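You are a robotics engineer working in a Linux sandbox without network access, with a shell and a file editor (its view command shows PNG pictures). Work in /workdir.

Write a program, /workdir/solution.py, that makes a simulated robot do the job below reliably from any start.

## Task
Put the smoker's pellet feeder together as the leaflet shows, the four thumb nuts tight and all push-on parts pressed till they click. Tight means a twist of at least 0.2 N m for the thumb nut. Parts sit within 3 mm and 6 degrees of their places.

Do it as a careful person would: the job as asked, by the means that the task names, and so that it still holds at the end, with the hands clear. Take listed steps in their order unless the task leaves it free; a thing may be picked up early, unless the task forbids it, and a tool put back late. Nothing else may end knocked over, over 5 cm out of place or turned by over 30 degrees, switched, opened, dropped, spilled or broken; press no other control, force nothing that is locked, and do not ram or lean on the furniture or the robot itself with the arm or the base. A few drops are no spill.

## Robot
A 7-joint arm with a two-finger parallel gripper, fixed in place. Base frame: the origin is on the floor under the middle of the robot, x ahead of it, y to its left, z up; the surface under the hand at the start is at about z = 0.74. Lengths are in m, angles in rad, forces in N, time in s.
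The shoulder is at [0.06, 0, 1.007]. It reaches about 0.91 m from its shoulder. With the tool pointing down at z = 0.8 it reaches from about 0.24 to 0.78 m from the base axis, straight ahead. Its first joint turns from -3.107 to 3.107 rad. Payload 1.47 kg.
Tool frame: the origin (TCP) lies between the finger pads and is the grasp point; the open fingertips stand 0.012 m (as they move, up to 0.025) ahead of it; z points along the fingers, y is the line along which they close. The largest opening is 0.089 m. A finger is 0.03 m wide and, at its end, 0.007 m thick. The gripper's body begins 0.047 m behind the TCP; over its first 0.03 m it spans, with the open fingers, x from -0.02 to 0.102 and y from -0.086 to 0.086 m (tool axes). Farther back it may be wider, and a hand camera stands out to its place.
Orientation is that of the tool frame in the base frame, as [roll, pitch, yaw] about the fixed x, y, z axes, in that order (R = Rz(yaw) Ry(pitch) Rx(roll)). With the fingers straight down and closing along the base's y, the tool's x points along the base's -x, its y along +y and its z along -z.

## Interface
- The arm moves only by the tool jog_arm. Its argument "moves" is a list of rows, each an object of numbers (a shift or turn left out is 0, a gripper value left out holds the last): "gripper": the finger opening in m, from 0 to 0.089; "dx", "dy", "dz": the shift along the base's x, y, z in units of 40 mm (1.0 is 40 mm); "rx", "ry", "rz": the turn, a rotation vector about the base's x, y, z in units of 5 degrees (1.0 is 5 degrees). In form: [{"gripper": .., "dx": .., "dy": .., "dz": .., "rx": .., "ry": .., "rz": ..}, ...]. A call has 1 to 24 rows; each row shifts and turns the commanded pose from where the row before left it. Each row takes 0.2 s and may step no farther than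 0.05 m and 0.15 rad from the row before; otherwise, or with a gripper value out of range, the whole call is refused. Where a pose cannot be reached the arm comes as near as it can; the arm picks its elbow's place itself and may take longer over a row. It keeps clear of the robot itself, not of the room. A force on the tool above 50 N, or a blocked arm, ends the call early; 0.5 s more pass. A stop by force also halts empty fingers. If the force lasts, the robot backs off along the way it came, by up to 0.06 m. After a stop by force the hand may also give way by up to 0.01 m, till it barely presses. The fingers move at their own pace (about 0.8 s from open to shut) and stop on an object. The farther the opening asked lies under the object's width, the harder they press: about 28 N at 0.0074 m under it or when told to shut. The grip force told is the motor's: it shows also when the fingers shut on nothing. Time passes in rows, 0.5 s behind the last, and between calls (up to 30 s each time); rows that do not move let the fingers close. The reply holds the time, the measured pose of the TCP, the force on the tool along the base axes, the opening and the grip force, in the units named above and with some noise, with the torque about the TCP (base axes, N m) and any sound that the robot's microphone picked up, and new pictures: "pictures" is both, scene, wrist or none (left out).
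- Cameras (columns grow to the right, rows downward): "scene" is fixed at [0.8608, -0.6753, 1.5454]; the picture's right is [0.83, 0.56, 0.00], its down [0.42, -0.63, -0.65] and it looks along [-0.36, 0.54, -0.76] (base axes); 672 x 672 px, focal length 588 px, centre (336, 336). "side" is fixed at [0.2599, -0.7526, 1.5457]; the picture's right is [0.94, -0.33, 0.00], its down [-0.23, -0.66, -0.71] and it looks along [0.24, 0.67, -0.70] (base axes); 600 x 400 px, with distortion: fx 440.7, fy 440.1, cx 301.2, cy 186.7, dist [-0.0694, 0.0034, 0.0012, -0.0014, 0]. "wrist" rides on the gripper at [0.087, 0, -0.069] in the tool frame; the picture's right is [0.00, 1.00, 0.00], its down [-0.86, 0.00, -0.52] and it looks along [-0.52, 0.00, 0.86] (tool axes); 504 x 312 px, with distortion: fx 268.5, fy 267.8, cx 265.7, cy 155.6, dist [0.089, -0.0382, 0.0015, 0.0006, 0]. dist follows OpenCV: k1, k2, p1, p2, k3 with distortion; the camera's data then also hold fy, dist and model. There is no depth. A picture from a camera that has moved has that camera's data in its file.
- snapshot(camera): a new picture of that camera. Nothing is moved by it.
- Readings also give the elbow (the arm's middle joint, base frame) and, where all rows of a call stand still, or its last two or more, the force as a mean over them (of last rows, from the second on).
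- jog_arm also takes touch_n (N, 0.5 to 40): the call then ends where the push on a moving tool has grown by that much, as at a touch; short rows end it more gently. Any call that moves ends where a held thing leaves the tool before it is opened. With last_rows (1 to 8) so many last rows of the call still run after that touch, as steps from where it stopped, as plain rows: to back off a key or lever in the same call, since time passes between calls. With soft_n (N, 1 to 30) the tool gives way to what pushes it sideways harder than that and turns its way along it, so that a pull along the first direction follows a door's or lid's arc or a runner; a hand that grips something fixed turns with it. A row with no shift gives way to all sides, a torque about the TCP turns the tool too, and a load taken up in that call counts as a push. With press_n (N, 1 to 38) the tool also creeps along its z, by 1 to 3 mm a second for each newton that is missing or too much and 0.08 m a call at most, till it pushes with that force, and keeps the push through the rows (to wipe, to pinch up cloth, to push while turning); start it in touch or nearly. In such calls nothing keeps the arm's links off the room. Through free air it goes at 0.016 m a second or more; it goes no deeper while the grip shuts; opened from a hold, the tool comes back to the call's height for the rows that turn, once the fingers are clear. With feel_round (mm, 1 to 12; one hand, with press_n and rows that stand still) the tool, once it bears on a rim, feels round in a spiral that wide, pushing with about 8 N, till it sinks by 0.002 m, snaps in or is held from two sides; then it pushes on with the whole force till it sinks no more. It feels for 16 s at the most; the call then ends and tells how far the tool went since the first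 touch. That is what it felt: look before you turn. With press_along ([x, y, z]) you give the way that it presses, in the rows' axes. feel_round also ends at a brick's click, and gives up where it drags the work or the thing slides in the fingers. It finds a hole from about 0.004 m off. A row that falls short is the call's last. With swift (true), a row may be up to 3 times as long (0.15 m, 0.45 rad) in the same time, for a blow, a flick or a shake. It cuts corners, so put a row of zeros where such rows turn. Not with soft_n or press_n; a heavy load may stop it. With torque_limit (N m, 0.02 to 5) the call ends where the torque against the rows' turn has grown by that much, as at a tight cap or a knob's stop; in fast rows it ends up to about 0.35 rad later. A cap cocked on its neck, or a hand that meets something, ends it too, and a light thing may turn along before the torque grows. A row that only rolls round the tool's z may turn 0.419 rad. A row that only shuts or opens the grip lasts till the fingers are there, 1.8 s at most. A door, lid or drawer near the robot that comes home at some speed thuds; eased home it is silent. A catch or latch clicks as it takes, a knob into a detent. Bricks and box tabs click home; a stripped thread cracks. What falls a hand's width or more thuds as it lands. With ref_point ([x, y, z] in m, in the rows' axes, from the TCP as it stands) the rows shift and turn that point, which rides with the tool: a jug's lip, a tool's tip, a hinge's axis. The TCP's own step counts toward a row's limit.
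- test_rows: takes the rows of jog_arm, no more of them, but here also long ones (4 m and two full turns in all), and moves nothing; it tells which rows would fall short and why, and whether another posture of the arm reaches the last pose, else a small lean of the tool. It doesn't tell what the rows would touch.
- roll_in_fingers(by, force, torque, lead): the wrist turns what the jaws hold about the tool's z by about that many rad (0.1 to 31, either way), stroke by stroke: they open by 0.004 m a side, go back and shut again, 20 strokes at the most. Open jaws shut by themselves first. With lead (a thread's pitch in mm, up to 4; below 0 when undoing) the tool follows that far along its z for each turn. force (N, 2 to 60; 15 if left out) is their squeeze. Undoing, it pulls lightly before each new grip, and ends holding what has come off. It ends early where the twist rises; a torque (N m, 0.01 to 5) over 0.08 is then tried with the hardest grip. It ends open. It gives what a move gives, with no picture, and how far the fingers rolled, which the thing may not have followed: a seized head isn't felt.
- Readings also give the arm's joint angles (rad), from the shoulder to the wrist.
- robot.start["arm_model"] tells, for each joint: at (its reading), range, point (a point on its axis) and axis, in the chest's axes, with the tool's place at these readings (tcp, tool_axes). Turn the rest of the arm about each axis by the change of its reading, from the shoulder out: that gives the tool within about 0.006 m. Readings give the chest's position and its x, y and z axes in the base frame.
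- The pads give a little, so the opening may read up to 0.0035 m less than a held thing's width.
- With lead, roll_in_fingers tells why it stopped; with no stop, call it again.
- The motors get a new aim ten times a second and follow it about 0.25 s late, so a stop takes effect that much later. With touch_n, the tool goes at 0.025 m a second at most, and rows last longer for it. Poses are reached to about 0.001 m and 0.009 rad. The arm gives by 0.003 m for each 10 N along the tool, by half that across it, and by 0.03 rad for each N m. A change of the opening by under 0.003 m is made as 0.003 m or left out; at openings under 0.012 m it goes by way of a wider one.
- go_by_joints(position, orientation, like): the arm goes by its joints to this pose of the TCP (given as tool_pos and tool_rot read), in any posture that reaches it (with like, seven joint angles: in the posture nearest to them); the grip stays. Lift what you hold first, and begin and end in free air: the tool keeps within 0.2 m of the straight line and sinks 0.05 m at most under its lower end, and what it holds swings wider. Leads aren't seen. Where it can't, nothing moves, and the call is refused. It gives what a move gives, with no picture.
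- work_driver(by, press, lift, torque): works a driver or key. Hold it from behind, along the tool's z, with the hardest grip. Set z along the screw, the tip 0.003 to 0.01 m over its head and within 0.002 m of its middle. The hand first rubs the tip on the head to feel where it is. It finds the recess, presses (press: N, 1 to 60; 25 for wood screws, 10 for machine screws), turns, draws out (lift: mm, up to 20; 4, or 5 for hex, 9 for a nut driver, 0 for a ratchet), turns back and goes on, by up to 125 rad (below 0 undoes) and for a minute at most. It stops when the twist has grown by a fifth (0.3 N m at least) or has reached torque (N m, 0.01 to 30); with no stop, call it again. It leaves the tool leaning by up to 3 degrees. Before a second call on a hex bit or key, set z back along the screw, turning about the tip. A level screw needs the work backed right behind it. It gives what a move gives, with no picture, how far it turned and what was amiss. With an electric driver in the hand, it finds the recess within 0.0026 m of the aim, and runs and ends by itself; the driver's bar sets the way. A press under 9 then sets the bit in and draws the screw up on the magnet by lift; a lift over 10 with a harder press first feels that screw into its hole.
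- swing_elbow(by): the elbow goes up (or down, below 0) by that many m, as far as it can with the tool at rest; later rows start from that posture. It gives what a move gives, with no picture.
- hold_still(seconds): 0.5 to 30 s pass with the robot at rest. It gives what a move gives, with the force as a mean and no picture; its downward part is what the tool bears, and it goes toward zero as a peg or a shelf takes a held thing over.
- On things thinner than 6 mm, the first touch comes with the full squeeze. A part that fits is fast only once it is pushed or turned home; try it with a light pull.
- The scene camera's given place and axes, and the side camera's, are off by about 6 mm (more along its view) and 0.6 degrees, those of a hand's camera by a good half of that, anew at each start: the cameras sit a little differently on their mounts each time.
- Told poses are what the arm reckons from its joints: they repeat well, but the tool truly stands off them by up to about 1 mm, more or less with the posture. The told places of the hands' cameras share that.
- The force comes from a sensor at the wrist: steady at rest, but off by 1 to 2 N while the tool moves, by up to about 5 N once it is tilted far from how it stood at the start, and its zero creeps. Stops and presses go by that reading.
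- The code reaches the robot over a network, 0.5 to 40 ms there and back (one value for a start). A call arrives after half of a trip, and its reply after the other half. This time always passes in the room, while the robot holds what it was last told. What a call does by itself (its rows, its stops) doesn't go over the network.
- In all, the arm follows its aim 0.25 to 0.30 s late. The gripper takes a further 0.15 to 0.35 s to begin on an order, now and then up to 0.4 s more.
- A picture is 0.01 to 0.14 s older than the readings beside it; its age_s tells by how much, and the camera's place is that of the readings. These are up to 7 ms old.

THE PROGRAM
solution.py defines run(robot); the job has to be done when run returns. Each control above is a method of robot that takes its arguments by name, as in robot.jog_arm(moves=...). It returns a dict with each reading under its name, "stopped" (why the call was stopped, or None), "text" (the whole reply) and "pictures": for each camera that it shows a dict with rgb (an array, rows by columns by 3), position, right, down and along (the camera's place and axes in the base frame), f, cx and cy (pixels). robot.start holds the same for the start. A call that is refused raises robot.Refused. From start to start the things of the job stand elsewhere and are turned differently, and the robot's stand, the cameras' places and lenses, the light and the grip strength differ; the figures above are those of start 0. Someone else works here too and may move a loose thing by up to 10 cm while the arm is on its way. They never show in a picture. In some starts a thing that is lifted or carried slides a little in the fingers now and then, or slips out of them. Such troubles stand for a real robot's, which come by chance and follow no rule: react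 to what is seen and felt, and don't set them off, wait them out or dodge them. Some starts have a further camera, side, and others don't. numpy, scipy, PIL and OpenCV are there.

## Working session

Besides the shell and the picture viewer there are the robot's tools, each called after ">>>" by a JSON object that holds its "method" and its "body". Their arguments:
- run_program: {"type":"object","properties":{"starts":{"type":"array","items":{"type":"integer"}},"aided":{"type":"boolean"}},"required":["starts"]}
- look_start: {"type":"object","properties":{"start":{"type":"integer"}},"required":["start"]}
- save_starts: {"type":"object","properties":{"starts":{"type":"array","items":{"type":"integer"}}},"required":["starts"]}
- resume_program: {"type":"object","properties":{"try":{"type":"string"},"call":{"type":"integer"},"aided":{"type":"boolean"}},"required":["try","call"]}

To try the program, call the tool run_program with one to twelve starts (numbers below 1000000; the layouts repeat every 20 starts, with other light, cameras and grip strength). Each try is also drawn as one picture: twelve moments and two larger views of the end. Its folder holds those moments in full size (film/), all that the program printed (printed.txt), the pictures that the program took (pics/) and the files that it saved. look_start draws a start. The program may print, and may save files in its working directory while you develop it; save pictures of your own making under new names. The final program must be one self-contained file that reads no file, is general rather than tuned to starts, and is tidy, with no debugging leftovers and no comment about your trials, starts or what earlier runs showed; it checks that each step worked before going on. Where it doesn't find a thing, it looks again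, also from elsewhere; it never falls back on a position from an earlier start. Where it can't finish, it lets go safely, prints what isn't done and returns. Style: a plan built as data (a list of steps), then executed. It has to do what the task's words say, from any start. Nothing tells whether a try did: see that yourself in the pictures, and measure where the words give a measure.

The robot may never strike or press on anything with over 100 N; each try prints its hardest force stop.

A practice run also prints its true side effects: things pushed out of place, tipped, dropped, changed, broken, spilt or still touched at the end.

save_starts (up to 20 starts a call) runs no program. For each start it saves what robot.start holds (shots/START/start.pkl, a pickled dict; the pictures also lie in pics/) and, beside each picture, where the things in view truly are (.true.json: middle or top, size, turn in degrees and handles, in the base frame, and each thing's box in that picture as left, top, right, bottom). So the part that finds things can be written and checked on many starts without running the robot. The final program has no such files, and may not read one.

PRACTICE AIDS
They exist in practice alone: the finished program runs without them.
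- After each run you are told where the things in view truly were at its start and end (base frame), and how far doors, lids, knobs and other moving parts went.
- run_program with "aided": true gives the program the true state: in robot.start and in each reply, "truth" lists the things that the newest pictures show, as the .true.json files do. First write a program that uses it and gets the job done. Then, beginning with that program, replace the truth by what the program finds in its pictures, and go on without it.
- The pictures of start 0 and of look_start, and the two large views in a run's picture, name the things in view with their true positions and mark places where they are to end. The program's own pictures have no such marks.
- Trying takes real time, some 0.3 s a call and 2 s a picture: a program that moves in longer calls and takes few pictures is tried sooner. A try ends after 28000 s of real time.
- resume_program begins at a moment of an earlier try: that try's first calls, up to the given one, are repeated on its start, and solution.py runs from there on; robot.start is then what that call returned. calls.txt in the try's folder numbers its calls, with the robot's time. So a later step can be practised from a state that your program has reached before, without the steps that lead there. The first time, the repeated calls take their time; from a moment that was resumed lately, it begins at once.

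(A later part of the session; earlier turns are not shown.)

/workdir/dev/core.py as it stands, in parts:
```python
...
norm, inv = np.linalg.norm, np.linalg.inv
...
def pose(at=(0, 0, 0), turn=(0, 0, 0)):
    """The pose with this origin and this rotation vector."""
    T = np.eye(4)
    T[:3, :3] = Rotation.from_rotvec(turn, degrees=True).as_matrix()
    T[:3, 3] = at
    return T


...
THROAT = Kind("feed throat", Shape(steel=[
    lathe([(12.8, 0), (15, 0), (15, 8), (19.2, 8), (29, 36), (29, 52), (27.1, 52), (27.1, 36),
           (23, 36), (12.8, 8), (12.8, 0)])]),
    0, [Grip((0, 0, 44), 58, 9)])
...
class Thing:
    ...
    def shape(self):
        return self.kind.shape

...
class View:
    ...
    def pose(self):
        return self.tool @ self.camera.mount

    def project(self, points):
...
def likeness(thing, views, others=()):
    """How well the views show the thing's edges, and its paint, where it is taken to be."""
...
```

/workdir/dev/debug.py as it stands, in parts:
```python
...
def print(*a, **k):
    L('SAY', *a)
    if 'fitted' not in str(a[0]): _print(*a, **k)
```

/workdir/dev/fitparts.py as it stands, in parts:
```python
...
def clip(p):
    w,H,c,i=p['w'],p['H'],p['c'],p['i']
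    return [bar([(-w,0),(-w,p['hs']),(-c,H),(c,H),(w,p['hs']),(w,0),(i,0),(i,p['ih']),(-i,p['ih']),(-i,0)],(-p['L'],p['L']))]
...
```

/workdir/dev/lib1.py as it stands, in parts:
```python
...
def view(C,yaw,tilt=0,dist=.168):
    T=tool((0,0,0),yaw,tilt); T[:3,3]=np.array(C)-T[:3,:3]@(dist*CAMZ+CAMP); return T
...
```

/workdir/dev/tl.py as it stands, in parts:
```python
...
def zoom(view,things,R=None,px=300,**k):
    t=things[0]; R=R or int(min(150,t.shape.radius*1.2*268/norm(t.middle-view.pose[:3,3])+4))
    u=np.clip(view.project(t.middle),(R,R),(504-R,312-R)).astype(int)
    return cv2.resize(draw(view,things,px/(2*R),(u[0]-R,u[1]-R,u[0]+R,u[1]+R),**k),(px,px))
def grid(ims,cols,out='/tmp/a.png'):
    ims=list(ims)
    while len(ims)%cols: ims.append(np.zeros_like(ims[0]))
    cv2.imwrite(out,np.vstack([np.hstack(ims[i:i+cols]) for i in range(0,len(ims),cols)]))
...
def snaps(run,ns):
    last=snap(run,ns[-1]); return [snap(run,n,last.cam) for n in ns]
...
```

View /workdir/runs/030_start94/film.png

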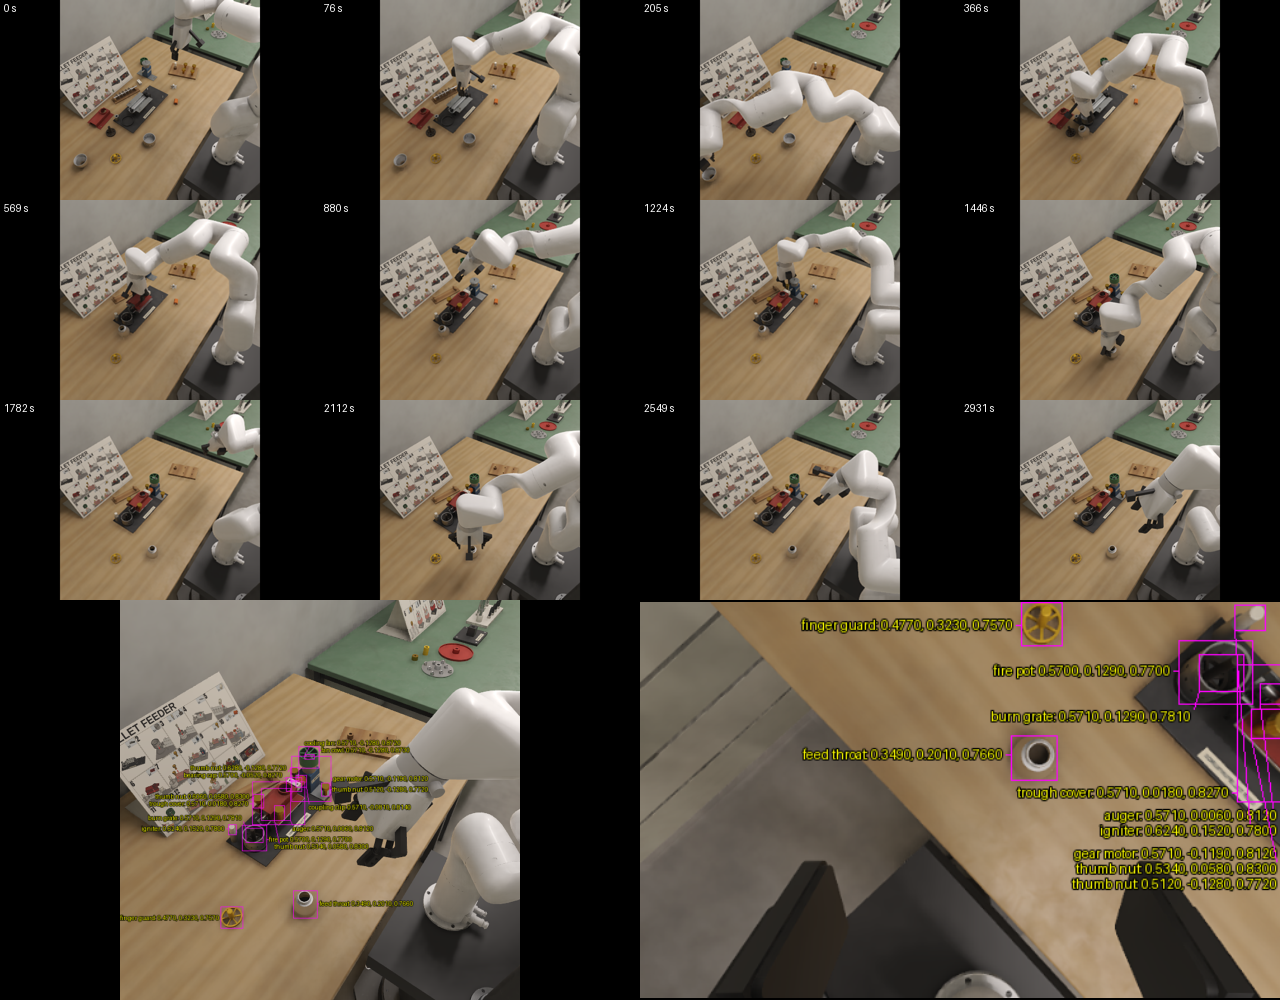

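```bash
cd /workdir && cat dev/tl.py; cat dev/t30.py; cat src/c_vision.py
```

```text
from core import *
import pickle,glob,time
np.set_printoptions(suppress=True,linewidth=200,precision=2)
def toolof(st):
    return pose(np.array(st['tool_pos'])*1e3,Rotation.from_euler('xyz',st['tool_rot']).as_rotvec(degrees=True))
def loadviews(files,cam=None):
    V=[];tr=[]
    for f in files:
        p,st,t=pickle.load(open(f,'rb'))
        if cam is None: cam=Camera(p,toolof(st))
        V.append(View(cam,p['rgb'],toolof(st),st['gripper_width']*1e3)); tr+=t or []
    return V,tr
def draw(view,things,s=2,crop=None,gain=1.3,others=(),hand=False):
    im=cv2.resize(view.rgb[...,::-1].copy(),None,fx=s,fy=s,interpolation=cv2.INTER_CUBIC); im=(255*np.clip(im/255*gain,0,1)**0.75).astype(np.uint8)
    for t in things:
        for u in view.outline(t,[o for o in (*things,*others) if o is not t])[1]:
            cv2.circle(im,tuple(np.round(((u+.5)*s-.5)*16).astype(int).tolist()),9,(0,255,0),-1,cv2.LINE_AA,4)
    if hand:
        m=cv2.resize(view.finger_mask().astype(np.uint8),None,fx=s,fy=s,interpolation=0); cv2.drawContours(im,cv2.findContours(m,cv2.RETR_LIST,1)[0],-1,(255,0,255),1)
    if crop is not None: im=im[int(crop[1]*s):int(crop[3]*s),int(crop[0]*s):int(crop[2]*s)]
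    return im
def zoom(view,things,R=None,px=300,**k):
    t=things[0]; R=R or int(min(150,t.shape.radius*1.2*268/norm(t.middle-view.pose[:3,3])+4))
    u=np.clip(view.project(t.middle),(R,R),(504-R,312-R)).astype(int)
    return cv2.resize(draw(view,things,px/(2*R),(u[0]-R,u[1]-R,u[0]+R,u[1]+R),**k),(px,px))
def grid(ims,cols,out='/tmp/a.png'):
    ims=list(ims)
    while len(ims)%cols: ims.append(np.zeros_like(ims[0]))
    cv2.imwrite(out,np.vstack([np.hstack(ims[i:i+cols]) for i in range(0,len(ims),cols)]))
def yawof(T): return np.degrees(np.arctan2(T[1,0],T[0,0]))
KINDS=[POT,IGNITER,GRATE,AUGER,CAP,COVER,NUT,MOTOR,CLIP,FAN,COWL,THROAT,GUARD]
def truthings(tr,z=740):
    out=[]
    for t in tr:
        k=[k for k in KINDS if k.name==t['name']]
        if not k: continue
        T=pose((t['centre'][0]*1e3,t['centre'][1]*1e3,z),(0,0,t['yaw']))
        if k[0] is MOTOR: T=T@pose((10,0,0))
        T=T@k[0].stand
        if all(o.kind is not k[0] or norm(o.pose[:3,3]-T[:3,3])>5 for o in out): out.append(Thing(k[0],T))
    return out
def calibrated(s):
    V,tr=loadviews([f'../runs/014_start{s}/{k}.pkl' for k in 's0 s1 s2 s3 s4 s5 b0 b1 b2 b3 b4'.split()])
    h=Thing(HOUSING,pose((570,0,740),(0,0,-90)))
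    h.pose=fit([h],V[5:],[20,20,2,0,0,20],reaches=(12,9,6,4,3,2,1.5),calibrate=True)@h.pose
    V[0].camera.table_tone=np.median(np.vstack([v.tone[::4,::4].reshape(-1,3) for v in V[:6]]),0)
    return V,h,truthings(tr,h.pose[2,3])
def cached(s):
    mount,tone,hp,T=pickle.load(open('cal12.pkl','rb'))[s]
    V,tr=loadviews([f'../runs/014_start{s}/{k}.pkl' for k in 's0 s1 s2 s3 s4 s5 b0 b1 b2 b3 b4'.split()])
    V[0].camera.mount=mount; V[0].camera.table_tone=tone
    return V,Thing(HOUSING,hp),truthings(tr,hp[2,3])
ALL={k.name:k for k in KINDS+[HOUSING,LEAFLET,BOARD,CRADLE]}
class Snap: pass
def snap(run,n,cam=None):
    d=pickle.load(open(f'/workdir/runs/{run}/v{n:03d}.pkl','rb')); s=Snap()
    if cam is None: cam=Camera.__new__(Camera); vars(cam).update(d['camera'])
    s.cam=cam; s.view=View(cam,d['rgb'],d['tool'],d['opening']); s.d=d
    mk=lambda t: Thing(ALL[t[0]],*t[1:])
    s.assembly,s.fixtures,s.loose=([mk(t) for t in d[k]] for k in ('assembly','fixtures','loose'))
    s.things=s.assembly+s.fixtures+s.loose; s.table=d['table']
    s.part=d['part'] and mk(d['part'])
    s.held=s.part.at(d['tool']@d['grasp']['hold']) if d['holding'] and s.part and d['grasp'] else None
    return s
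def snaps(run,ns):
    last=snap(run,ns[-1]); return [snap(run,n,last.cam) for n in ns]
def desc(T): return '%s %s y%.1f t%.1f s%.2f' % (T.kind.name, T.pose[:3, 3].round(1), heading(T.pose[:3, 0]), angle_between(T.pose[:3, 2], UP), T.score)
from tl import *
R='028_start64'
ims=[]
for ns,c in (((21,22,23,24),(465,217)),((25,26,27,28),(463,216)),((32,33,34,48),(344,205)),((45,46,47,49),(344,205))):
    for n in ns:
        s=snap(R,n); t=Thing(POT,pose((*c,739)))
        if n==28: t=s.held
        Rr=int(min(150,t.shape.radius*1.7*268/norm(t.middle-s.view.pose[:3,3])+4)); u=np.clip(s.view.project(t.middle),(Rr,Rr),(504-Rr,312-Rr)).astype(int)
        im=cv2.resize(s.view.rgb[u[1]-Rr:u[1]+Rr,u[0]-Rr:u[0]+Rr,::-1].astype(np.uint8),(280,280),interpolation=cv2.INTER_CUBIC); cv2.putText(im,str(n),(4,14),0,0.5,(255,255,0),1); ims.append(im)
grid(ims,4)
# ---------------------------------------------------------------- vision

DIRECTIONS = 8          # edge directions that are told apart
UNSEEN = 0.3            # what a point scores where the picture doesn't show it
# How far a pose may be off along and about x, y and z:
SLIDE = np.array([20, 20, 0, 0, 0, 20.0])       # of a thing that stands on a known level
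FREE = np.array([20, 20, 4, 5, 5, 20.0])        # of one that has fallen


class Camera:
    """The wrist camera: its lens, its pose in the tool frame, and how it sees the table."""

    def __init__(self, picture, tool):
        self.focal = np.array([picture["f"], picture.get("fy", picture["f"])])
        self.centre = np.array([picture["cx"], picture["cy"]])
        self.dist = np.array(picture.get("dist", [0] * 5), float)
        axes = np.array([picture["right"], picture["down"], picture["along"]]).T
        told = pose(np.array(picture["position"]) * 1000,
                    Rotation.from_matrix(axes).as_rotvec(degrees=True))
        self.mount = inv(tool) @ told
        self.table_tone = np.zeros(3)


class View:
    """One picture, with the pose and the opening of the hand that took it."""

    def __init__(self, camera, rgb, tool, opening):
        self.camera, self.tool, self.opening = camera, tool, opening
        self.rgb = rgb.astype(np.float32)
        self.size = np.array(rgb.shape[1::-1])
        soft = np.log(cv2.GaussianBlur(self.rgb, (0, 0), 0.7) + 15)
        self.tone = np.dstack([soft.mean(2), soft[..., 0] - soft[..., 1],
                               soft[..., 1] - soft[..., 2]])
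        gx, gy = (cv2.Sobel(soft, cv2.CV_32F, *d) / 8 for d in ((1, 0), (0, 1)))
        self.grain = np.dstack([(gx * gx - gy * gy).sum(2), (2 * gx * gy).sum(2)])
        self.maps = None
        self.changed = np.zeros(rgb.shape[:2], np.float32)     # 1 where it is known to differ
        self.carried = []       # what the hand holds; it hides things as the fingers do

    @property
    def pose(self):
        return self.tool @ self.camera.mount

    def project(self, points):
        q = apply(inv(self.pose), points)
        x, y = (q[..., i] / np.maximum(q[..., 2], 1.0) for i in (0, 1))
        r2 = np.minimum(x * x + y * y, 2.0)
        k1, k2, p1, p2, k3 = self.camera.dist
        g = 1 + r2 * (k1 + r2 * (k2 + r2 * k3))
        bent = np.stack([x * g + 2 * p1 * x * y + p2 * (r2 + 2 * x * x),
                         y * g + 2 * p2 * x * y + p1 * (r2 + 2 * y * y)], -1)
        return bent * self.camera.focal + self.camera.centre

    def on_level(self, pixels, z):
        """The points at height z that these pixels show."""
        flat = (np.asarray(pixels, float) - self.camera.centre) / self.camera.focal
        rays = cv2.undistortPoints(flat.reshape(-1, 1, 2), np.eye(3), self.camera.dist)
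        rays = np.c_[rays[:, 0], np.ones(len(rays))] @ self.pose[:3, :3].T
        eye = self.pose[:3, 3]
        points = eye + rays * ((z - eye[2]) / np.minimum(rays[:, 2:], -0.05))
        return points.reshape(flat.shape[:-1] + (3,))

    def frames(self, points, border=4):
        pixels = self.project(points)
        return ((pixels > border) & (pixels < self.size - 1 - border)).all(-1)

    def size_of(self, length, at):
        return length * self.camera.focal[0] / norm(at - self.pose[:3, 3])

    def merit(self, point):
        """1 for a point in the middle of the picture, less toward its border."""
        return 1 - 0.6 * (np.abs(2 * self.project(point) / self.size - 1) ** 2).max()

    def behind_fingers(self, points):
        low, high = (corner[:6] for corner in hand_boxes(self.opening))
        eye = self.camera.mount[:3, 3]
        rays = (apply(inv(self.tool), points) - eye)[:, None] + 1e-9
        a, b = (low - 1.5 - eye) / rays, (high + 1.5 - eye) / rays
        enters, leaves = np.minimum(a, b).max(2), np.maximum(a, b).min(2)
        return ((enters < leaves) & (enters < 1) & (leaves > 0)).any(1)

    def shows(self, points, things):
        """Which points are in the picture, hidden neither by the fingers nor by these things."""
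        shown = self.frames(points) & ~self.behind_fingers(points)
        eye = self.pose[:3, 3]
        for thing in (*things, *self.carried):
            rays = points - eye
            past = norm(np.cross(unit(rays), thing.middle - eye), axis=1)
            near = np.flatnonzero(shown & (past < thing.shape.radius))
            if len(near):
                corners = apply(thing.pose, thing.shape.triangles) - eye
                shown[near] = ~pierces(rays[near], corners)
        return shown

    def outline(self, thing, others=(), step=2.0):
        """Points on the thing's visible edges, their pixels and the edges' normals there."""
        shape = thing.shape
        eye = apply(inv(thing.pose), self.pose[:3, 3])
        facing = (shape.normals * (shape.points[shape.quads[:, 0]] - eye)).sum(1) < 0
        drawn = shape.sharp | (facing[shape.sides[0]] != facing[shape.sides[1]])
        a, b = apply(thing.pose, shape.points[shape.edges[drawn].T])
        lengths = np.minimum(norm(self.project(b) - self.project(a), axis=1), 600) / step
        ends = np.cumsum(lengths)
        marks = np.arange(0.5, ends[-1])
        k = np.searchsorted(ends, marks)
        along = b[k] - a[k]
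        points = a[k] + along * ((ends[k] - marks) / lengths[k])[:, None]
        shown = self.shows(points, [thing, *others])
        points, along = points[shown], along[shown]
        pixels = self.project(points)
        tangents = unit(self.project(points + 1e-3 * along) - pixels)
        return points, pixels, tangents[:, ::-1] * (-1, 1)

    def edge_offsets(self, pixels, normals, reach):
        """How far along each normal the picture has an edge, and how clear that edge is."""
        s = np.arange(-reach - 1, reach + 1.01, 0.5)
        profile = 0
        for aside in (-1, 0, 1):
            origin = pixels + aside * normals[:, ::-1] * (1, -1)
            grid = (origin[:, None] + normals[:, None] * s[:, None]).astype(np.float32)
            profile += cv2.remap(self.rgb, grid, None, cv2.INTER_CUBIC,
                                 borderMode=cv2.BORDER_REPLICATE) / 3
        slope = norm(profile[:, 2:] - profile[:, :-2], axis=2)
        before, here, after, s = slope[:, :-2], slope[:, 1:-1], slope[:, 2:], s[2:-2]
        merit = ((here >= after) & (here > before)) * np.minimum(here, 25)
        best = np.arange(len(pixels)), (merit * np.exp(-0.5 * (s / reach / 0.6) ** 2)).argmax(1)
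        a, b, c = before[best], here[best], after[best]
        offsets = s[best[1]] + 0.25 * np.clip((a - c) / (a - 2 * b + c - 1e-9), -1, 1)
        return offsets, np.clip((merit[best] - 4) / 16, 0, 1)

    def evidence(self):
        """Maps from 0 to 1: one of edges for each direction, then one for each paint."""
        if self.maps is None:
            maps = []
            for angle in np.arange(DIRECTIONS) * 2 * np.pi / DIRECTIONS:
                power = np.maximum(self.grain @ np.float32([np.cos(angle), np.sin(angle)]), 0)
                maps.append(power / (power + 0.06 ** 2))
            tone = self.tone - self.camera.table_tone
            likes = [np.exp(-0.5 * (((tone - mean) / spread) ** 2).sum(2) / 2)
                     for mean, spread in PAINTS.values()]
            maps += [like / (like + likes[0] + 0.1) for like in likes]
            self.maps = np.float32(maps)
            glare = (self.rgb[..., :2] > 240).all(2) & (self.rgb[..., 2] > 215)
            for paint in ("brass", "steel"):
                self.maps[DIRECTIONS + list(PAINTS).index(paint), glare] = 0.7
            self.maps[:, self.finger_mask()] = UNSEEN
        return self.maps

    def compare(self, earlier, z):
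        """Notes where the picture differs from an earlier one that was taken from here."""
        pixels, near = np.dstack(np.meshgrid(*map(np.arange, self.size))), np.ones((3, 3))
        tone = cv2.remap(earlier.tone, np.float32(earlier.project(self.on_level(pixels, z))), None,
                         cv2.INTER_LINEAR, borderMode=cv2.BORDER_REPLICATE)
        tone += np.median(self.tone - tone, axis=(0, 1))
        apart = np.maximum(self.tone - cv2.dilate(tone, near), cv2.erode(tone, near) - self.tone)
        apart = norm(apart.clip(0) / (0.25, 0.08, 0.1), axis=2)
        self.changed = np.clip(2 * cv2.GaussianBlur(apart, (0, 0), 2) - 0.5, 0, 1)

    def change_at(self, thing):
        """The share of the thing's place in the picture that has changed."""
        pixels = self.project(apply(thing.pose, thing.shape.skin[:200]))
        return self.changed[tuple(np.int32(pixels.clip(0, self.size - 1)).T[::-1])].mean()

    def finger_mask(self):
        mask = np.zeros(self.size[::-1], np.uint8)
        for ends in hand_boxes(self.opening).transpose(1, 2, 0)[:6]:
            corners = self.project(apply(self.tool, list(itertools.product(*ends))))
            cv2.fillConvexPoly(mask, cv2.convexHull(np.int32(corners)), 1)
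        return mask > 0

    def template(self, thing, others=()):
        """What the picture should show of a thing: rows of map, row and column, for its
        edges and for its paint."""
        _, pixels, normals = self.outline(thing, others)
        directions = np.round(np.arctan2(normals[:, 1], normals[:, 0]) / np.pi * DIRECTIONS)
        shape, eye = thing.shape, apply(inv(thing.pose), self.pose[:3, 3])
        # Faces that look up count most, since the sides are tinted by the table and in shade.
        weights = np.abs((shape.skin_normals * unit(shape.skin - eye)).sum(1)) * (
            0.4 + 0.6 * np.abs(shape.skin_normals @ thing.pose[2, :3]))
        picks = np.flatnonzero(weights > np.arange(len(weights)) * 0.618 % 1)[:400]
        picks = picks[self.shows(apply(thing.pose, shape.skin[picks]), [thing, *others])]
        spots = self.project(apply(thing.pose, shape.skin[picks]))
        return [np.c_[maps, np.round(at[:, ::-1])].astype(int) for maps, at in (
            (directions % DIRECTIONS, pixels), (shape.skin_paints[picks] + DIRECTIONS, spots))]


def pierces(rays, corners):
    """Which rays from the origin pass through one of these triangles short of their ends."""
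    walls = np.cross(corners, np.roll(corners, -1, axis=1))
    volume = (walls[:, 0] * corners[:, 2]).sum(1)
    walls = np.float32(walls * np.sign(volume)[:, None, None])
    a, b, c = (np.float32(rays) @ walls[:, i].T for i in range(3))
    short = np.float32(1 - 0.6 / norm(rays, axis=1, keepdims=True))
    return ((a > 0) & (b > 0) & (c > 0) & ((a + b + c) * short > np.abs(volume))).any(1)


def fit(things, views, spread, others=(), reaches=(4, 3, 2, 1.5), axes=np.eye(3), calibrate=False):
    """The motion that lays the edges of these things, as one body, on those in the views.

    spread tells how far the body may be off along and about the axes. With calibrate, the
    camera's mount is corrected as well.
    """
    spread = np.r_[spread, np.array([5, 5, 5, 0.5, 0.5, 0.5]) * calibrate]
    pivot, motion, total = things[0].middle, np.eye(4), np.zeros(12)
    for reach in reaches:
        body = [thing.at(motion @ thing.pose) for thing in things]
        rows = []
        for view, thing in itertools.product(views, body):
            blockers = [other for other in (*body, *others) if other is not thing]
            points, pixels, normals = view.outline(thing, blockers)
            if len(points):
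                pull = np.transpose([((view.project(points + 0.01 * e) - pixels) * normals).sum(1)
                                     for e in np.eye(3)]) / 0.01
                lever = np.radians(np.cross(points - pivot, pull))
                swing = np.radians(np.cross(points - view.pose[:3, 3], pull))
                rows.append(np.column_stack([
                    pull @ axes, lever @ axes, -pull @ view.pose[:3, :3],
                    -swing @ view.pose[:3, :3], *view.edge_offsets(pixels, normals, reach)]))
        if not rows:
            break
        rows = np.vstack(rows)
        J, offsets, clear, step = rows[:, :12] * spread, rows[:, 12], rows[:, 13], np.zeros(12)
        for scale in (1, 0.5, 0.25, 0.25, 0.25):
            weights = clear / (1 + ((offsets - J @ step) / (reach * scale)) ** 2)
            step = np.linalg.solve(J.T @ (J * weights[:, None]) + np.eye(12),
                                   J.T @ (weights * offsets) - total)
        total += step
        step *= spread
        motion = shifted(turned(motion, axes @ step[3:6], pivot), axes @ step[:3])
        pivot = pivot + axes @ step[:3]
        if calibrate:
            views[0].camera.mount = views[0].camera.mount @ pose(step[6:9], step[9:])
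    return motion


def likeness(thing, views, others=()):
    """How well the views show the thing's edges, and its paint, where it is taken to be."""
    edges, paint = [np.full(20, UNSEEN)], [np.full(10, UNSEEN)]
    for view in views:
        for values, rows in zip((edges, paint), view.template(thing, others)):
            values.append(view.evidence()[tuple(rows.T)])
    return np.array([np.concatenate(edges).mean(), np.concatenate(paint).mean()])


def slide(thing, view, reach, others=()):
    """The thing shifted over the table to where its template suits the view best."""
    maps = np.pad(view.evidence(), [(0, 0), (reach, reach), (reach, reach)],
                  constant_values=UNSEEN)
    windows = sliding_window_view(maps, (2 * reach + 1,) * 2, axis=(1, 2))
    match = 1
    for rows in view.template(thing, others):
        rows = rows[::len(rows) // 200 + 1]
        match = match * (windows[tuple(rows.T)].sum(0) + 10 * UNSEEN) / (len(rows) + 10)
    by = np.array(np.unravel_index(match.argmax(), match.shape))[::-1] - reach
    middle = thing.middle
    by = view.on_level(view.project(middle) + by, middle[2]) - middle
    return Thing(thing.kind, shifted(thing.pose, by), float(np.sqrt(match.max())))
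```

```bash
cd /workdir && grep -n -B4 "IDENT feed throat \[348" runs/030_start94/log.txt | grep -v "#" | head -30; cat dev/r; cat src/e_planning.py
```

```text
957-  look 163 call 623
959-  look 164 call 625
960: IDENT feed throat [348.7 201.  791.7] y179.4 t180.0 s0.57 => feed throat [348.7 201.1 791.7] y-177.7 t180.0 s0.47 foot 740 cpu 19
--
986-  look 176 call 651
988-  look 177 call 653
989: IDENT feed throat [348.1 200.3 791.7] y168.9 t180.0 s0.52 => feed throat [348.7 201.  791.7] y171.2 t180.0 s0.47 foot 740 cpu 17
--
1029-  look 192 call 691
1031-  look 193 call 693
1032: IDENT feed throat [348.7 200.9 791.7] y174.8 t180.0 s0.49 => feed throat [348.8 201.1 791.7] y172.7 t180.0 s0.47 foot 740 cpu 19
--
1045-  look 198 call 705
1047-  look 199 call 707
1048: IDENT feed throat [348.9 201.1 791.7] y173.6 t180.0 s0.56 => feed throat [348.7 200.9 791.7] y179.6 t180.0 s0.47 foot 740 cpu 19
--
1075-  look 211 call 734
1077-  look 212 call 736
1078: IDENT feed throat [348.4 201.8 791.7] y-168.1 t180.0 s0.50 => feed throat [349.  200.8 791.7] y-178.0 t180.0 s0.46 foot 740 cpu 19
--
1109-  look 227 call 767
1111-  look 228 call 769
1112: IDENT feed throat [348.9 201.1 791.7] y-176.6 t180.0 s0.49 => feed throat [348.7 200.8 791.7] y-177.7 t180.0 s0.47 foot 740 cpu 18
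--
1141-  look 241 call 797
1143-  look 242 call 799
1144: IDENT feed throat [348.  201.3 791.7] y177.6 t180.0 s0.51 => feed throat [348.8 201.  791.7] y176.1 t180.0 s0.47 foot 740 cpu 17
--
1176-  look 257 call 831
1178-  look 258 call 833
#!/bin/bash
export OMP_NUM_THREADS=1 OPENBLAS_NUM_THREADS=1 PYTHONPATH=/workdir/dev:$PYTHONPATH
cd /workdir/dev; timeout ${T:-550} python3 "$@"
# ---------------------------------------------------------------- planning moves

SHOULDER = np.array([60.0, 0.0, 1007.0])
REACH = 636             # greatest stretch that is planned with
DOWN = pose(turn=(0, 180, 0))
TILTS = (0, -10, 10, -17, 17, -25, 25, -35, 35, -45, 45, -55, 55)
# How much wider than a part the fingers open, and how far off their middle the pads take it:
FINGERINGS = ((14, 0), (8, 0), (8, -9), (8, 9))
ROOM_TO_LEAVE = 9


def hand_pose(at, yaw, tilt=0):
    """Fingers down, turned by yaw, and tilted about the line along which they close."""
    return pose(at) @ spin(yaw) @ pose(turn=(0, -tilt, 0)) @ DOWN


def backed(tool, by):
    return tool @ pose((0, 0, -by))


def stretch(tool):
    """The distance that upper arm and forearm have to span for this pose."""
    wrist = backed(tool, 247)[:3, 3] - SHOULDER
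    along = wrist @ tool[:3, 2]
    return np.hypot(along, norm(wrist - along * tool[:3, 2]) - 76)


def within_reach(tool):
    while stretch(tool) > REACH:
        tool = shifted(tool, 3 * unit((SHOULDER - tool[:3, 3]) * (1, 1, 0)))
    return tool


def yaw_and_lean(tool):
    """The yaw as the wrist reaches it without passing its stop, and the lean left over."""
    M = tool @ DOWN
    middle = heading(tool[:3, 3] - SHOULDER) + 180
    yaw = heading((M[0, 0] + M[1, 1], M[1, 0] - M[0, 1]))
    return middle + (yaw - middle + 180) % 360 - 180, turn_between(np.eye(4), spin(-yaw) @ M)


def wrist_roll(tool):
    return yaw_and_lean(tool)[0] - heading(tool[:3, 3] - SHOULDER) - 180


def looking_at(point, yaw, tilt, distance, mount):
    """The pose of the hand from which its camera looks at a point."""
    tool = hand_pose((0, 0, 0), yaw, tilt)
    return within_reach(shifted(tool, point - apply(tool @ mount, (0, 0, distance))))


def lowest(tool, boxes):
    low, high = boxes
    return tool[2, 3] + np.minimum(low * tool[2, :3], high * tool[2, :3]).sum(1).min()


def clearance(tool, boxes, cloud, enough=25):
    """The least distance between boxes in the tool frame and a cloud of points."""
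    low, high = boxes
    points = apply(inv(tool), cloud)
    points = points[((points > low.min(0) - enough) & (points < high.max(0) + enough)).all(1), None]
    gaps = np.maximum(np.maximum(low - points, points - high), 0)
    return np.sqrt((gaps ** 2).sum(2).min(initial=enough ** 2))


def route(start, start_yaw, goal, boxes, cloud, ceiling):
    """Poses that lead across from above the start to above the goal, with the boxes higher
    than the ceiling and clear of the cloud."""
    (_, lean), (goal_yaw, goal_lean) = yaw_and_lean(start), yaw_and_lean(goal)
    ends = np.r_[start[:3, 3], start_yaw, lean], np.r_[goal[:3, 3], goal_yaw, goal_lean]
    count = 2 + int(max(norm(ends[1][:3] - ends[0][:3]) / 38, abs(goal_yaw - start_yaw) / 7.5))
    line = [pose(p[:3]) @ spin(p[3]) @ pose(turn=p[4:]) @ DOWN for p in np.linspace(*ends, count)]
    for height in ceiling + np.arange(0, 200, 15):
        path = [within_reach(shifted(T, UP * max(0, height - lowest(T, boxes)))) for T in line]
        if all(clearance(T, boxes, cloud) > 12 for T in path):
            break
    return path


@dataclass
class Grasp:
    """A way to take a part, and the pose in which it is then set down."""
    width: float
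    opening: float
    hold: np.ndarray        # the part's pose in the tool frame
    goal: np.ndarray
    cost: float = 0.0
    to_seat: bool = True    # else it only turns the part, on the table


def ways_to_take(thing):
    """Poses of the hand on a thing as it rests, each with its grip, opening and cost."""
    axis, foot = thing.pose[:3, 2], thing.foot
    for (room, aside), tilt, grip in itertools.product(FINGERINGS, TILTS, thing.kind.grips):
        if grip.across is not None:
            across = thing.pose[:3, :3] @ grip.across
            yaws = heading(across) + np.array([90, -90]) if abs(across[2]) < 0.3 else ()
        elif abs(axis[2]) > 0.99:
            yaws = range(0, 360, 15)
        else:
            yaws = heading(axis) + np.array([0, 180])
        at = apply(thing.pose, grip.at)
        # A tilted pad reaches down with one corner, so that corner is moved toward the part.
        sine, cosine = np.sin(np.radians(tilt)), np.cos(np.radians(tilt))
        past = (min(grip.depth, at[2] - foot - 2) - 15 * (1 - abs(sine)) * abs(sine)) / cosine
        offset = pose((aside - 15 * sine, 0, past - fingertip(grip.width)))
        cost = grip.cost + 4 * bool(tilt) + abs(tilt) / 3 + 2 * abs(aside) + 5 * (14 - room)
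        for yaw in yaws if abs(offset[0, 3]) < 13 else ():
            yield hand_pose(at, yaw, tilt) @ offset, grip, grip.width + room, cost


def awkwardness(tool, opening, cloud, table, way_out):
    """How little a pose of the open hand is to be wished for; infinite if it won't do."""
    lean, roll = angle_between(tool[:3, 2], -UP), abs(wrist_roll(tool))
    boxes, far = hand_boxes(opening), max(stretch(tool), stretch(shifted(tool, 30 * UP)))
    near = norm(backed(tool, 247)[:3, 3] - SHOULDER)
    if (lean > 56 or roll > 170 - lean or far > REACH or near < 200
            or lowest(tool, boxes) < table + 1):
        return np.inf
    room = min(clearance(shifted(tool, way_out * k), boxes, cloud) for k in (2, 20, 45))
    strain = lean / 10 + roll / 90 + max(0, far - 615, (300 - near) / 2) / 5
    return 40 / room + strain if room > 2.5 else np.inf


def plan_grasp(thing, others, table, ways_to_leave, to_seat):
    """The best way to take the thing and to leave it in one of these ways, or None."""
    cloud, own = cloud_of(others), cloud_of([thing])
    here = cloud[norm(cloud - thing.middle, axis=1) < 250]
    best, leaving = Grasp(0, 0, None, None, np.inf), {}
    for tool, grip, opening, cost in ways_to_take(thing):
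        if cost + 3 > best.cost or clearance(tool, hand_boxes(opening), own) < 0.5:
            continue
        cost += awkwardness(tool, opening, here, table, -tool[:3, 2])
        hold = inv(tool) @ thing.pose
        for goal, drawback in ways_to_leave(hold, grip) if cost < best.cost else ():
            end = goal @ inv(hold)
            key = tuple(np.round(end, 2).flat)
            if key not in leaving and cost + drawback < best.cost:
                there = cloud[np.abs(cloud[:, 1] - goal[1, 3]) < 250]
                leaving[key] = awkwardness(end, grip.width + ROOM_TO_LEAVE, there, table, UP)
            total = cost + drawback + abs(wrist_roll(end) - wrist_roll(tool)) / 90
            if total + leaving.get(key, np.inf) < best.cost:
                best = Grasp(grip.width, opening, hold, goal, total + leaving[key], to_seat)
    return best if best.width else None


def plan_fitting(thing, goals, others, table):
    """The best way to take the thing to one of the goals, or None."""
    return plan_grasp(thing, others, table, lambda *_: ((goal, 0) for goal in goals), True)


def toppling(thing):
    """How a thing comes to rest when it is tilted about y and let go: the tilts after which
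    that is sure, each with the lean at rest and the angle by which it falls."""
    angles = np.arange(-180, 180)
    ups = np.c_[np.sin(np.radians(angles)), 0 * angles, np.cos(np.radians(angles))]
    heights = ((thing.middle - apply(thing.pose, thing.shape.points)) @ ups.T).max(0)
    for tilt in TILTS:
        height = np.roll(heights, -tilt)
        walls = angles[height > height[abs(angles) <= 6].max()]
        if (walls < 0).any() and (walls > 0).any():
            rests = angles[(angles > walls[walls < 0][-1]) & (angles < walls[walls > 0][0])
                           & (height <= np.minimum(np.roll(height, 1), np.roll(height, -1)))]
            if len(rests):
                yield tilt, *max((thing.at(pose(turn=(0, -tilt - fall, 0)) @ thing.pose).lean,
                                  abs(fall)) for fall in rests)


def plan_turning(thing, others, table):
    """The best way to bring the thing to a free spot, as nearly upright as may be, or None."""
    spot = free_spot(thing, others, table)

    def ways_to_leave(hold, grip):
        lever = norm(grip.at - thing.shape.middle) * (not thing.plumb)
        for tilt, lean, askew in toppling(thing.at(hand_pose(spot, 0) @ hold)):
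            tool = hand_pose(spot, 0, tilt)
            left = thing.at(tool @ hold)
            hand = min(lowest(tool, hand_boxes(grip.width + more)) for more in (0, ROOM_TO_LEAVE))
            drop = max(0, left.foot + 2 - hand)
            for yaw in range(0, 360, 30) if drop < 12 else ():
                goal = turned(shifted(left.pose, (table + drop - left.foot) * UP), yaw * UP, spot)
                as_before = max(0, 90 - norm(turn_between(goal, thing.pose))) / 4
                yield goal, 2 * lean + askew + 3 * drop + lever + as_before

    return plan_grasp(thing, others, table, ways_to_leave, False)


def plan_drawing(thing, others, table):
    """A pose in which the shut fingers bear on the thing's top, and the shift by which they can
    draw it to where it has more room; None if there is no such."""
    cloud, own = cloud_of(others), cloud_of([thing])
    cloud = cloud[norm(cloud - thing.middle, axis=1) < 350]
    walls = KDTree(cloud[cloud[:, 2] > thing.foot + 3])
    touching, shifts = (walls.query(own)[0] < 2).mean(), []
    for bearing in range(0, 360, 10):
        for by in np.outer(range(10, 151, 10), apply(spin(bearing), X)):
            gaps = walls.query(own + by)[0]
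            if (gaps < 2).mean() > touching + 0.03:
                break
            far = max(0, norm((thing.middle + by)[:2]) - 800)
            shifts.append((min(gaps.min(), 50) - 0.1 * norm(by) - 0.3 * far, by))
    top = own[own[:, 2] > own[:, 2].max() - 1]
    top = top[norm(top - thing.middle, axis=1).argmin()]
    tools = [hand_pose(top, yaw, tilt) @ pose((-15 * np.sign(tilt), 0, -fingertip(0)))
             for tilt in TILTS for yaw in range(0, 360, 15)]
    tools = [tool for tool in tools if awkwardness(tool, 0, cloud, table, UP) < np.inf]
    for _, by in sorted(shifts, key=lambda shift: -shift[0])[:30]:
        for tool in tools:
            if all(awkwardness(shifted(tool, k * by), 0, cloud, table, UP) < np.inf
                   for k in (1, 0.75, 0.5, 0.25)):
                return tool, by


def free_spot(thing, others, table):
    """A place on the table, near the thing and easy to reach, with room all round."""
    cloud = cloud_of(others)[::5, :2]

    def drawback(spot):
        room = norm(cloud - spot[:2], axis=1).min() - thing.shape.radius
        return norm(spot - thing.middle) + 20 * max(0, 110 - room)

    spots = (apply(spin(angle), (far, 0, table)) for far in range(400, 661, 20)
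             for angle in range(-48, 49, 3))
    return min((spot for spot in spots if spot[0] > 330), key=drawback)
```

```bash
cd /workdir && cat > dev/t40.py <<'E'
from tl import *
R='030_start94'
ims=[]
for ns in ((162,163,164),(175,176,177)):
    S=snaps(R,ns)
    for s in S:
        t=Thing(THROAT,pose((348.7,201.1,791.7),(180,0,0)))
        ims.append(zoom(s.view,[t],px=400))
        print(likeness(t,[s.view]))
S=snaps(R,(162,163,164))
for s in S:
    t=Thing(THROAT,pose((348.7,201.1,791.7),(180,0,0)))
    Rr=int(min(150,t.shape.radius*1.2*268/norm(t.middle-s.view.pose[:3,3])+4)); u=np.clip(s.view.project(t.middle),(Rr,Rr),(504-Rr,312-Rr)).astype(int)
    im=cv2.resize(s.view.rgb[u[1]-Rr:u[1]+Rr,u[0]-Rr:u[0]+Rr,::-1].astype(np.uint8),(400,400),interpolation=cv2.INTER_CUBIC); ims.append(im)
grid(ims[:3]+ims[6:],3)
E
dev/r t40.py
```

```text
[0.55 0.3 ]
[0.65 0.27]
[0.61 0.27]
[0.6  0.28]
[0.64 0.27]
[0.61 0.28]
```

View /tmp/a.png

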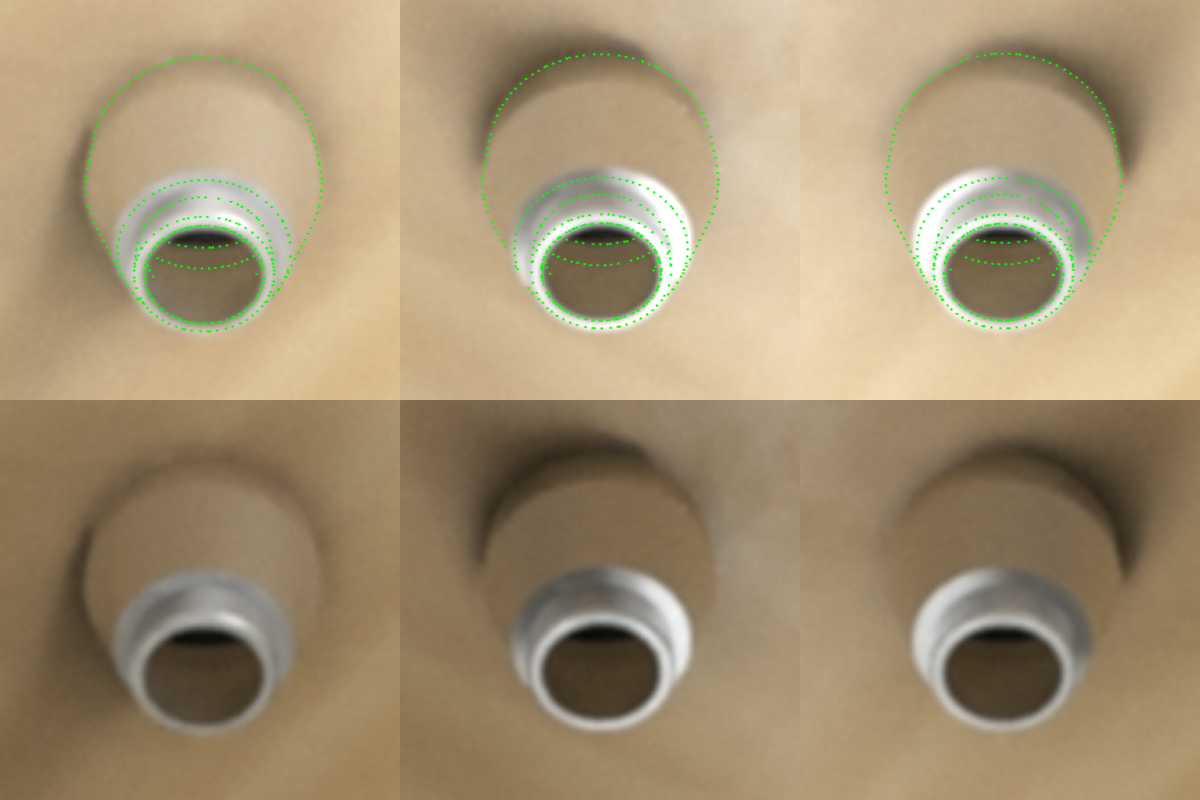

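```bash
cd /workdir && cat dev/t12.py | head -40; sed -n 1,169p src/a_geometry.py; ls /tmp/id | head -3; ls /tmp/id | wc -l; cat dev/t38.py
```

```text
from tl import *
import sys
def fakejob(s):
    j=Job.__new__(Job); j.assembly,j.fixtures,j.loose,j.table,j.part=s.assembly,s.fixtures,s.loose,s.table,s.part; return j
if __name__=='__main__':
    import re
    s=snap('020_start26',60); j=fakejob(s); print(desc(j.part))
    step=[p for p in PLAN if p.kind is CAP][0]
    t0=time.time(); print(j.plan(step,j.things()),time.time()-t0)
    part=j.part
    for other in sorted(j.loose,key=lambda t:norm(t.middle-part.middle))[:3]:
        t0=time.time(); g=j.plan(step,j.things(but=other)); print(desc(other),g and (g.cost,g.to_seat),time.time()-t0)
        if g:
            j.loose=[part]+[t for t in j.loose if t is not other]; j.part=other
            t0=time.time(); g=j.plan(Step(other.kind),j.things()); print('  aside',g and (g.cost,g.goal[:3,3],heading(g.goal[:3,0])),time.time()-t0); break
"""Assembles the smoker's pellet feeder in the order of its leaflet.

Everything is found in pictures of the wrist camera, by matching models of the parts to edges
and colours. Lengths are in mm and angles in degrees; a pose is a 4x4 matrix.
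"""
import contextlib
import itertools
from dataclasses import dataclass, field
from functools import cached_property

import cv2
import numpy as np
from numpy.lib.stride_tricks import sliding_window_view
from scipy.spatial import ConvexHull, KDTree
from scipy.spatial.transform import Rotation

norm, inv = np.linalg.norm, np.linalg.inv
UP = np.array([0.0, 0.0, 1.0])


# ---------------------------------------------------------------- poses

def pose(at=(0, 0, 0), turn=(0, 0, 0)):
    """The pose with this origin and this rotation vector."""
    T = np.eye(4)
    T[:3, :3] = Rotation.from_rotvec(turn, degrees=True).as_matrix()
    T[:3, 3] = at
    return T


def spin(angle):
    return pose(turn=(0, 0, angle))


def screwed(by, pitch):
    return pose((0, 0, by), (0, 0, 360 * by / pitch))


def apply(T, points):
    return np.asarray(points) @ T[:3, :3].T + T[:3, 3]


def shifted(T, by):
    T = T.copy()
    T[:3, 3] += by
    return T


def turned(T, turn, about):
    return pose(about, turn) @ shifted(T, -np.asarray(about))


def turn_between(A, B):
    return Rotation.from_matrix(B[:3, :3] @ A[:3, :3].T).as_rotvec(degrees=True)


def angle_between(a, b):
    return np.degrees(np.arctan2(norm(np.cross(a, b)), a @ b))


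def lean_of(T):
    return angle_between(T[:3, 2], UP)


def heading(v):
    return np.degrees(np.arctan2(v[1], v[0]))


def unit(v):
    return v / (norm(v, axis=-1, keepdims=True) + 1e-12)


# ---------------------------------------------------------------- shapes
# A solid is a stack of rings of points: an array of rings by points by 3.

def lathe(profile, at=(0, 0)):
    sides = int(np.clip(2 * round(max(r for r, _ in profile) * 0.6), 12, 32))
    a = (np.arange(sides) + 0.5) * 2 * np.pi / sides
    return np.array([np.c_[at[0] + r * np.cos(a), at[1] + r * np.sin(a), np.full(sides, z)]
                     for r, z in profile])


def rod(radius, z, at=(0, 0)):
    return lathe([(0, z[0]), (radius, z[0]), (radius, z[1]), (0, z[1])], at)


def tube(inner, outer, z, at=(0, 0)):
    return lathe([(inner, z[0]), (outer, z[0]), (outer, z[1]), (inner, z[1]), (inner, z[0])], at)


def box(x, y, z):
    rim = np.array([(x[0], y[0]), (x[1], y[0]), (x[1], y[1]), (x[0], y[1])], float)
    middle = np.tile(rim.mean(0), (4, 1))
    return np.array([np.c_[ring, np.full(4, h)]
                     for ring, h in ((middle, z[0]), (rim, z[0]), (rim, z[1]), (middle, z[1]))])


def bar(section, x):
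    """A section in y and z, drawn out along x."""
    return np.array([np.c_[np.full(len(section), end), np.array(section, float)] for end in x])


def flight(inner, outer, z, pitch):
    """A right-handed helical blade that begins on the x axis."""
    section = [(inner, 0, -1.2), (outer, 0, -1.2), (outer, 0, 1.2), (inner, 0, 1.2)]
    return np.array([apply(screwed(h - z[0], pitch), section) + z[0] * UP
                     for h in np.linspace(*z, 91)])


def spokes(solid, count, first=0):
    return [apply(spin(first + 360 * k / count), solid) for k in range(count)]


class Shape:
    """A mesh of coloured solids, with its edges and with points strewn over its skin."""

    def __init__(self, grain=3.0, **solids):
        points, quads, paints = [], [], []
        for paint, group in solids.items():
            for solid in group:
                rings, sides = solid.shape[:2]
                i = np.arange(rings * sides).reshape(rings, sides) + sum(map(len, points))
                j = np.roll(i, -1, axis=1)
                points.append(solid.reshape(-1, 3))
                quads.append(np.stack([i[:-1], j[:-1], j[1:], i[1:]], -1).reshape(-1, 4))
                paints += [list(PAINTS).index(paint)] * len(quads[-1])
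        self.points, self.quads = np.vstack(points), np.vstack(quads)
        corners = self.points[self.quads]
        normals = np.cross(corners[:, 2] - corners[:, 0], corners[:, 3] - corners[:, 1])
        self.normals = unit(normals)
        triangles = np.vstack([corners[:, [0, 1, 2]], corners[:, [0, 2, 3]]])
        areas = norm(np.cross(*(triangles[:, 1:] - triangles[:, :1]).swapaxes(0, 1)), axis=1) / 2
        self.triangles = triangles[areas > 1e-3]
        self.find_edges()

        chance = np.random.default_rng(0)
        pick = chance.choice(len(areas), int(areas.sum() / grain ** 2), p=areas / areas.sum())
        self.skin = np.einsum("ij,ijk->ik", chance.dirichlet((1, 1, 1), len(pick)), triangles[pick])
        self.skin_paints = np.tile(paints, 2)[pick]
        self.skin_normals = self.normals[pick % len(self.quads)]
        along = np.vstack([np.linspace(a, b, 2 + int(norm(b - a) / grain))
                           for a, b in self.points[self.edges[self.sharp]]])
        cloud = np.vstack([along, self.skin])
        self.cloud = cloud[np.unique(np.round(cloud / grain), axis=0, return_index=True)[1]]
        self.middle = self.skin.mean(0)
        self.radius = norm(self.points - self.middle, axis=1).max()

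    def find_edges(self):
        faces = {}
        for face, quad in enumerate(self.quads):
            for a, b in zip(quad, np.roll(quad, -1)):
                if norm(self.points[a] - self.points[b]) > 1e-3:
                    faces.setdefault((min(a, b), max(a, b)), []).append(face)
        self.edges = np.array(list(faces))
        self.sides = left, right = np.array([(f[0], f[-1]) for f in faces.values()]).T
        self.sharp = (left == right) | ((self.normals[left] * self.normals[right]).sum(1) < 0.8)

    def rests(self, period):
        """The poses in which it is likely to come to rest on a level, one of each sort."""
        planes = ConvexHull(self.points - self.middle).equations
        feet = planes[:, :3] * -planes[:, 3:]
        planes = planes[(feet @ planes[:, :3].T + planes[:, 3] < 0.05).all(1)]
        rests, downs = [], []
        for *down, depth in planes[np.argsort(-planes[:, 3])]:
            if depth > planes[:, 3].max() - 16 and all(other @ down < 0.92 for other in downs):
                T = pose(turn=Rotation.align_vectors([-UP], [down])[0].as_rotvec(degrees=True))
                rests.append(shifted(T, -apply(T, self.points)[:, 2].min() * UP))
                downs += [apply(spin(turn), down) for turn in range(0, 360, period or 15)]
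        return rests
000.pkl
000.pkl.f
001.pkl
460
from tl import *
for f in sorted(glob.glob('/tmp/id/???.pkl')):
    d=pickle.load(open(f,'rb'))
    if d['name']!='fire pot': continue
    cam=Camera.__new__(Camera); vars(cam).update(d['cam'])
    S=[snap(d['R'],n,cam) for n in d['ns']]; V=[s.view for s in S]; known=S[0].things
    t=Thing(POT,d['res']); out=''
    for T in (t.pose,t.pose@pose((0,0,42),(180,0,0))):
        u=polish(t.at(T),V,known); n=sum(len(v.outline(u,known)[0]) for v in V)
        out+=' | lean %.0f s%.2f n%d merit %.2f'%(lean_of(u.pose),u.score,n,(u.score+0.04*u.plumb)*n**.1)
    tr=[x for s in S for x in (s.d['truth'] or []) if x['name']==POT.name]
    print(d['R'],out,tr[:1] and (np.array(tr[0]['centre'])*1e3-apply(u.pose,(0,0,21)),tr[0]['tilt']))
```

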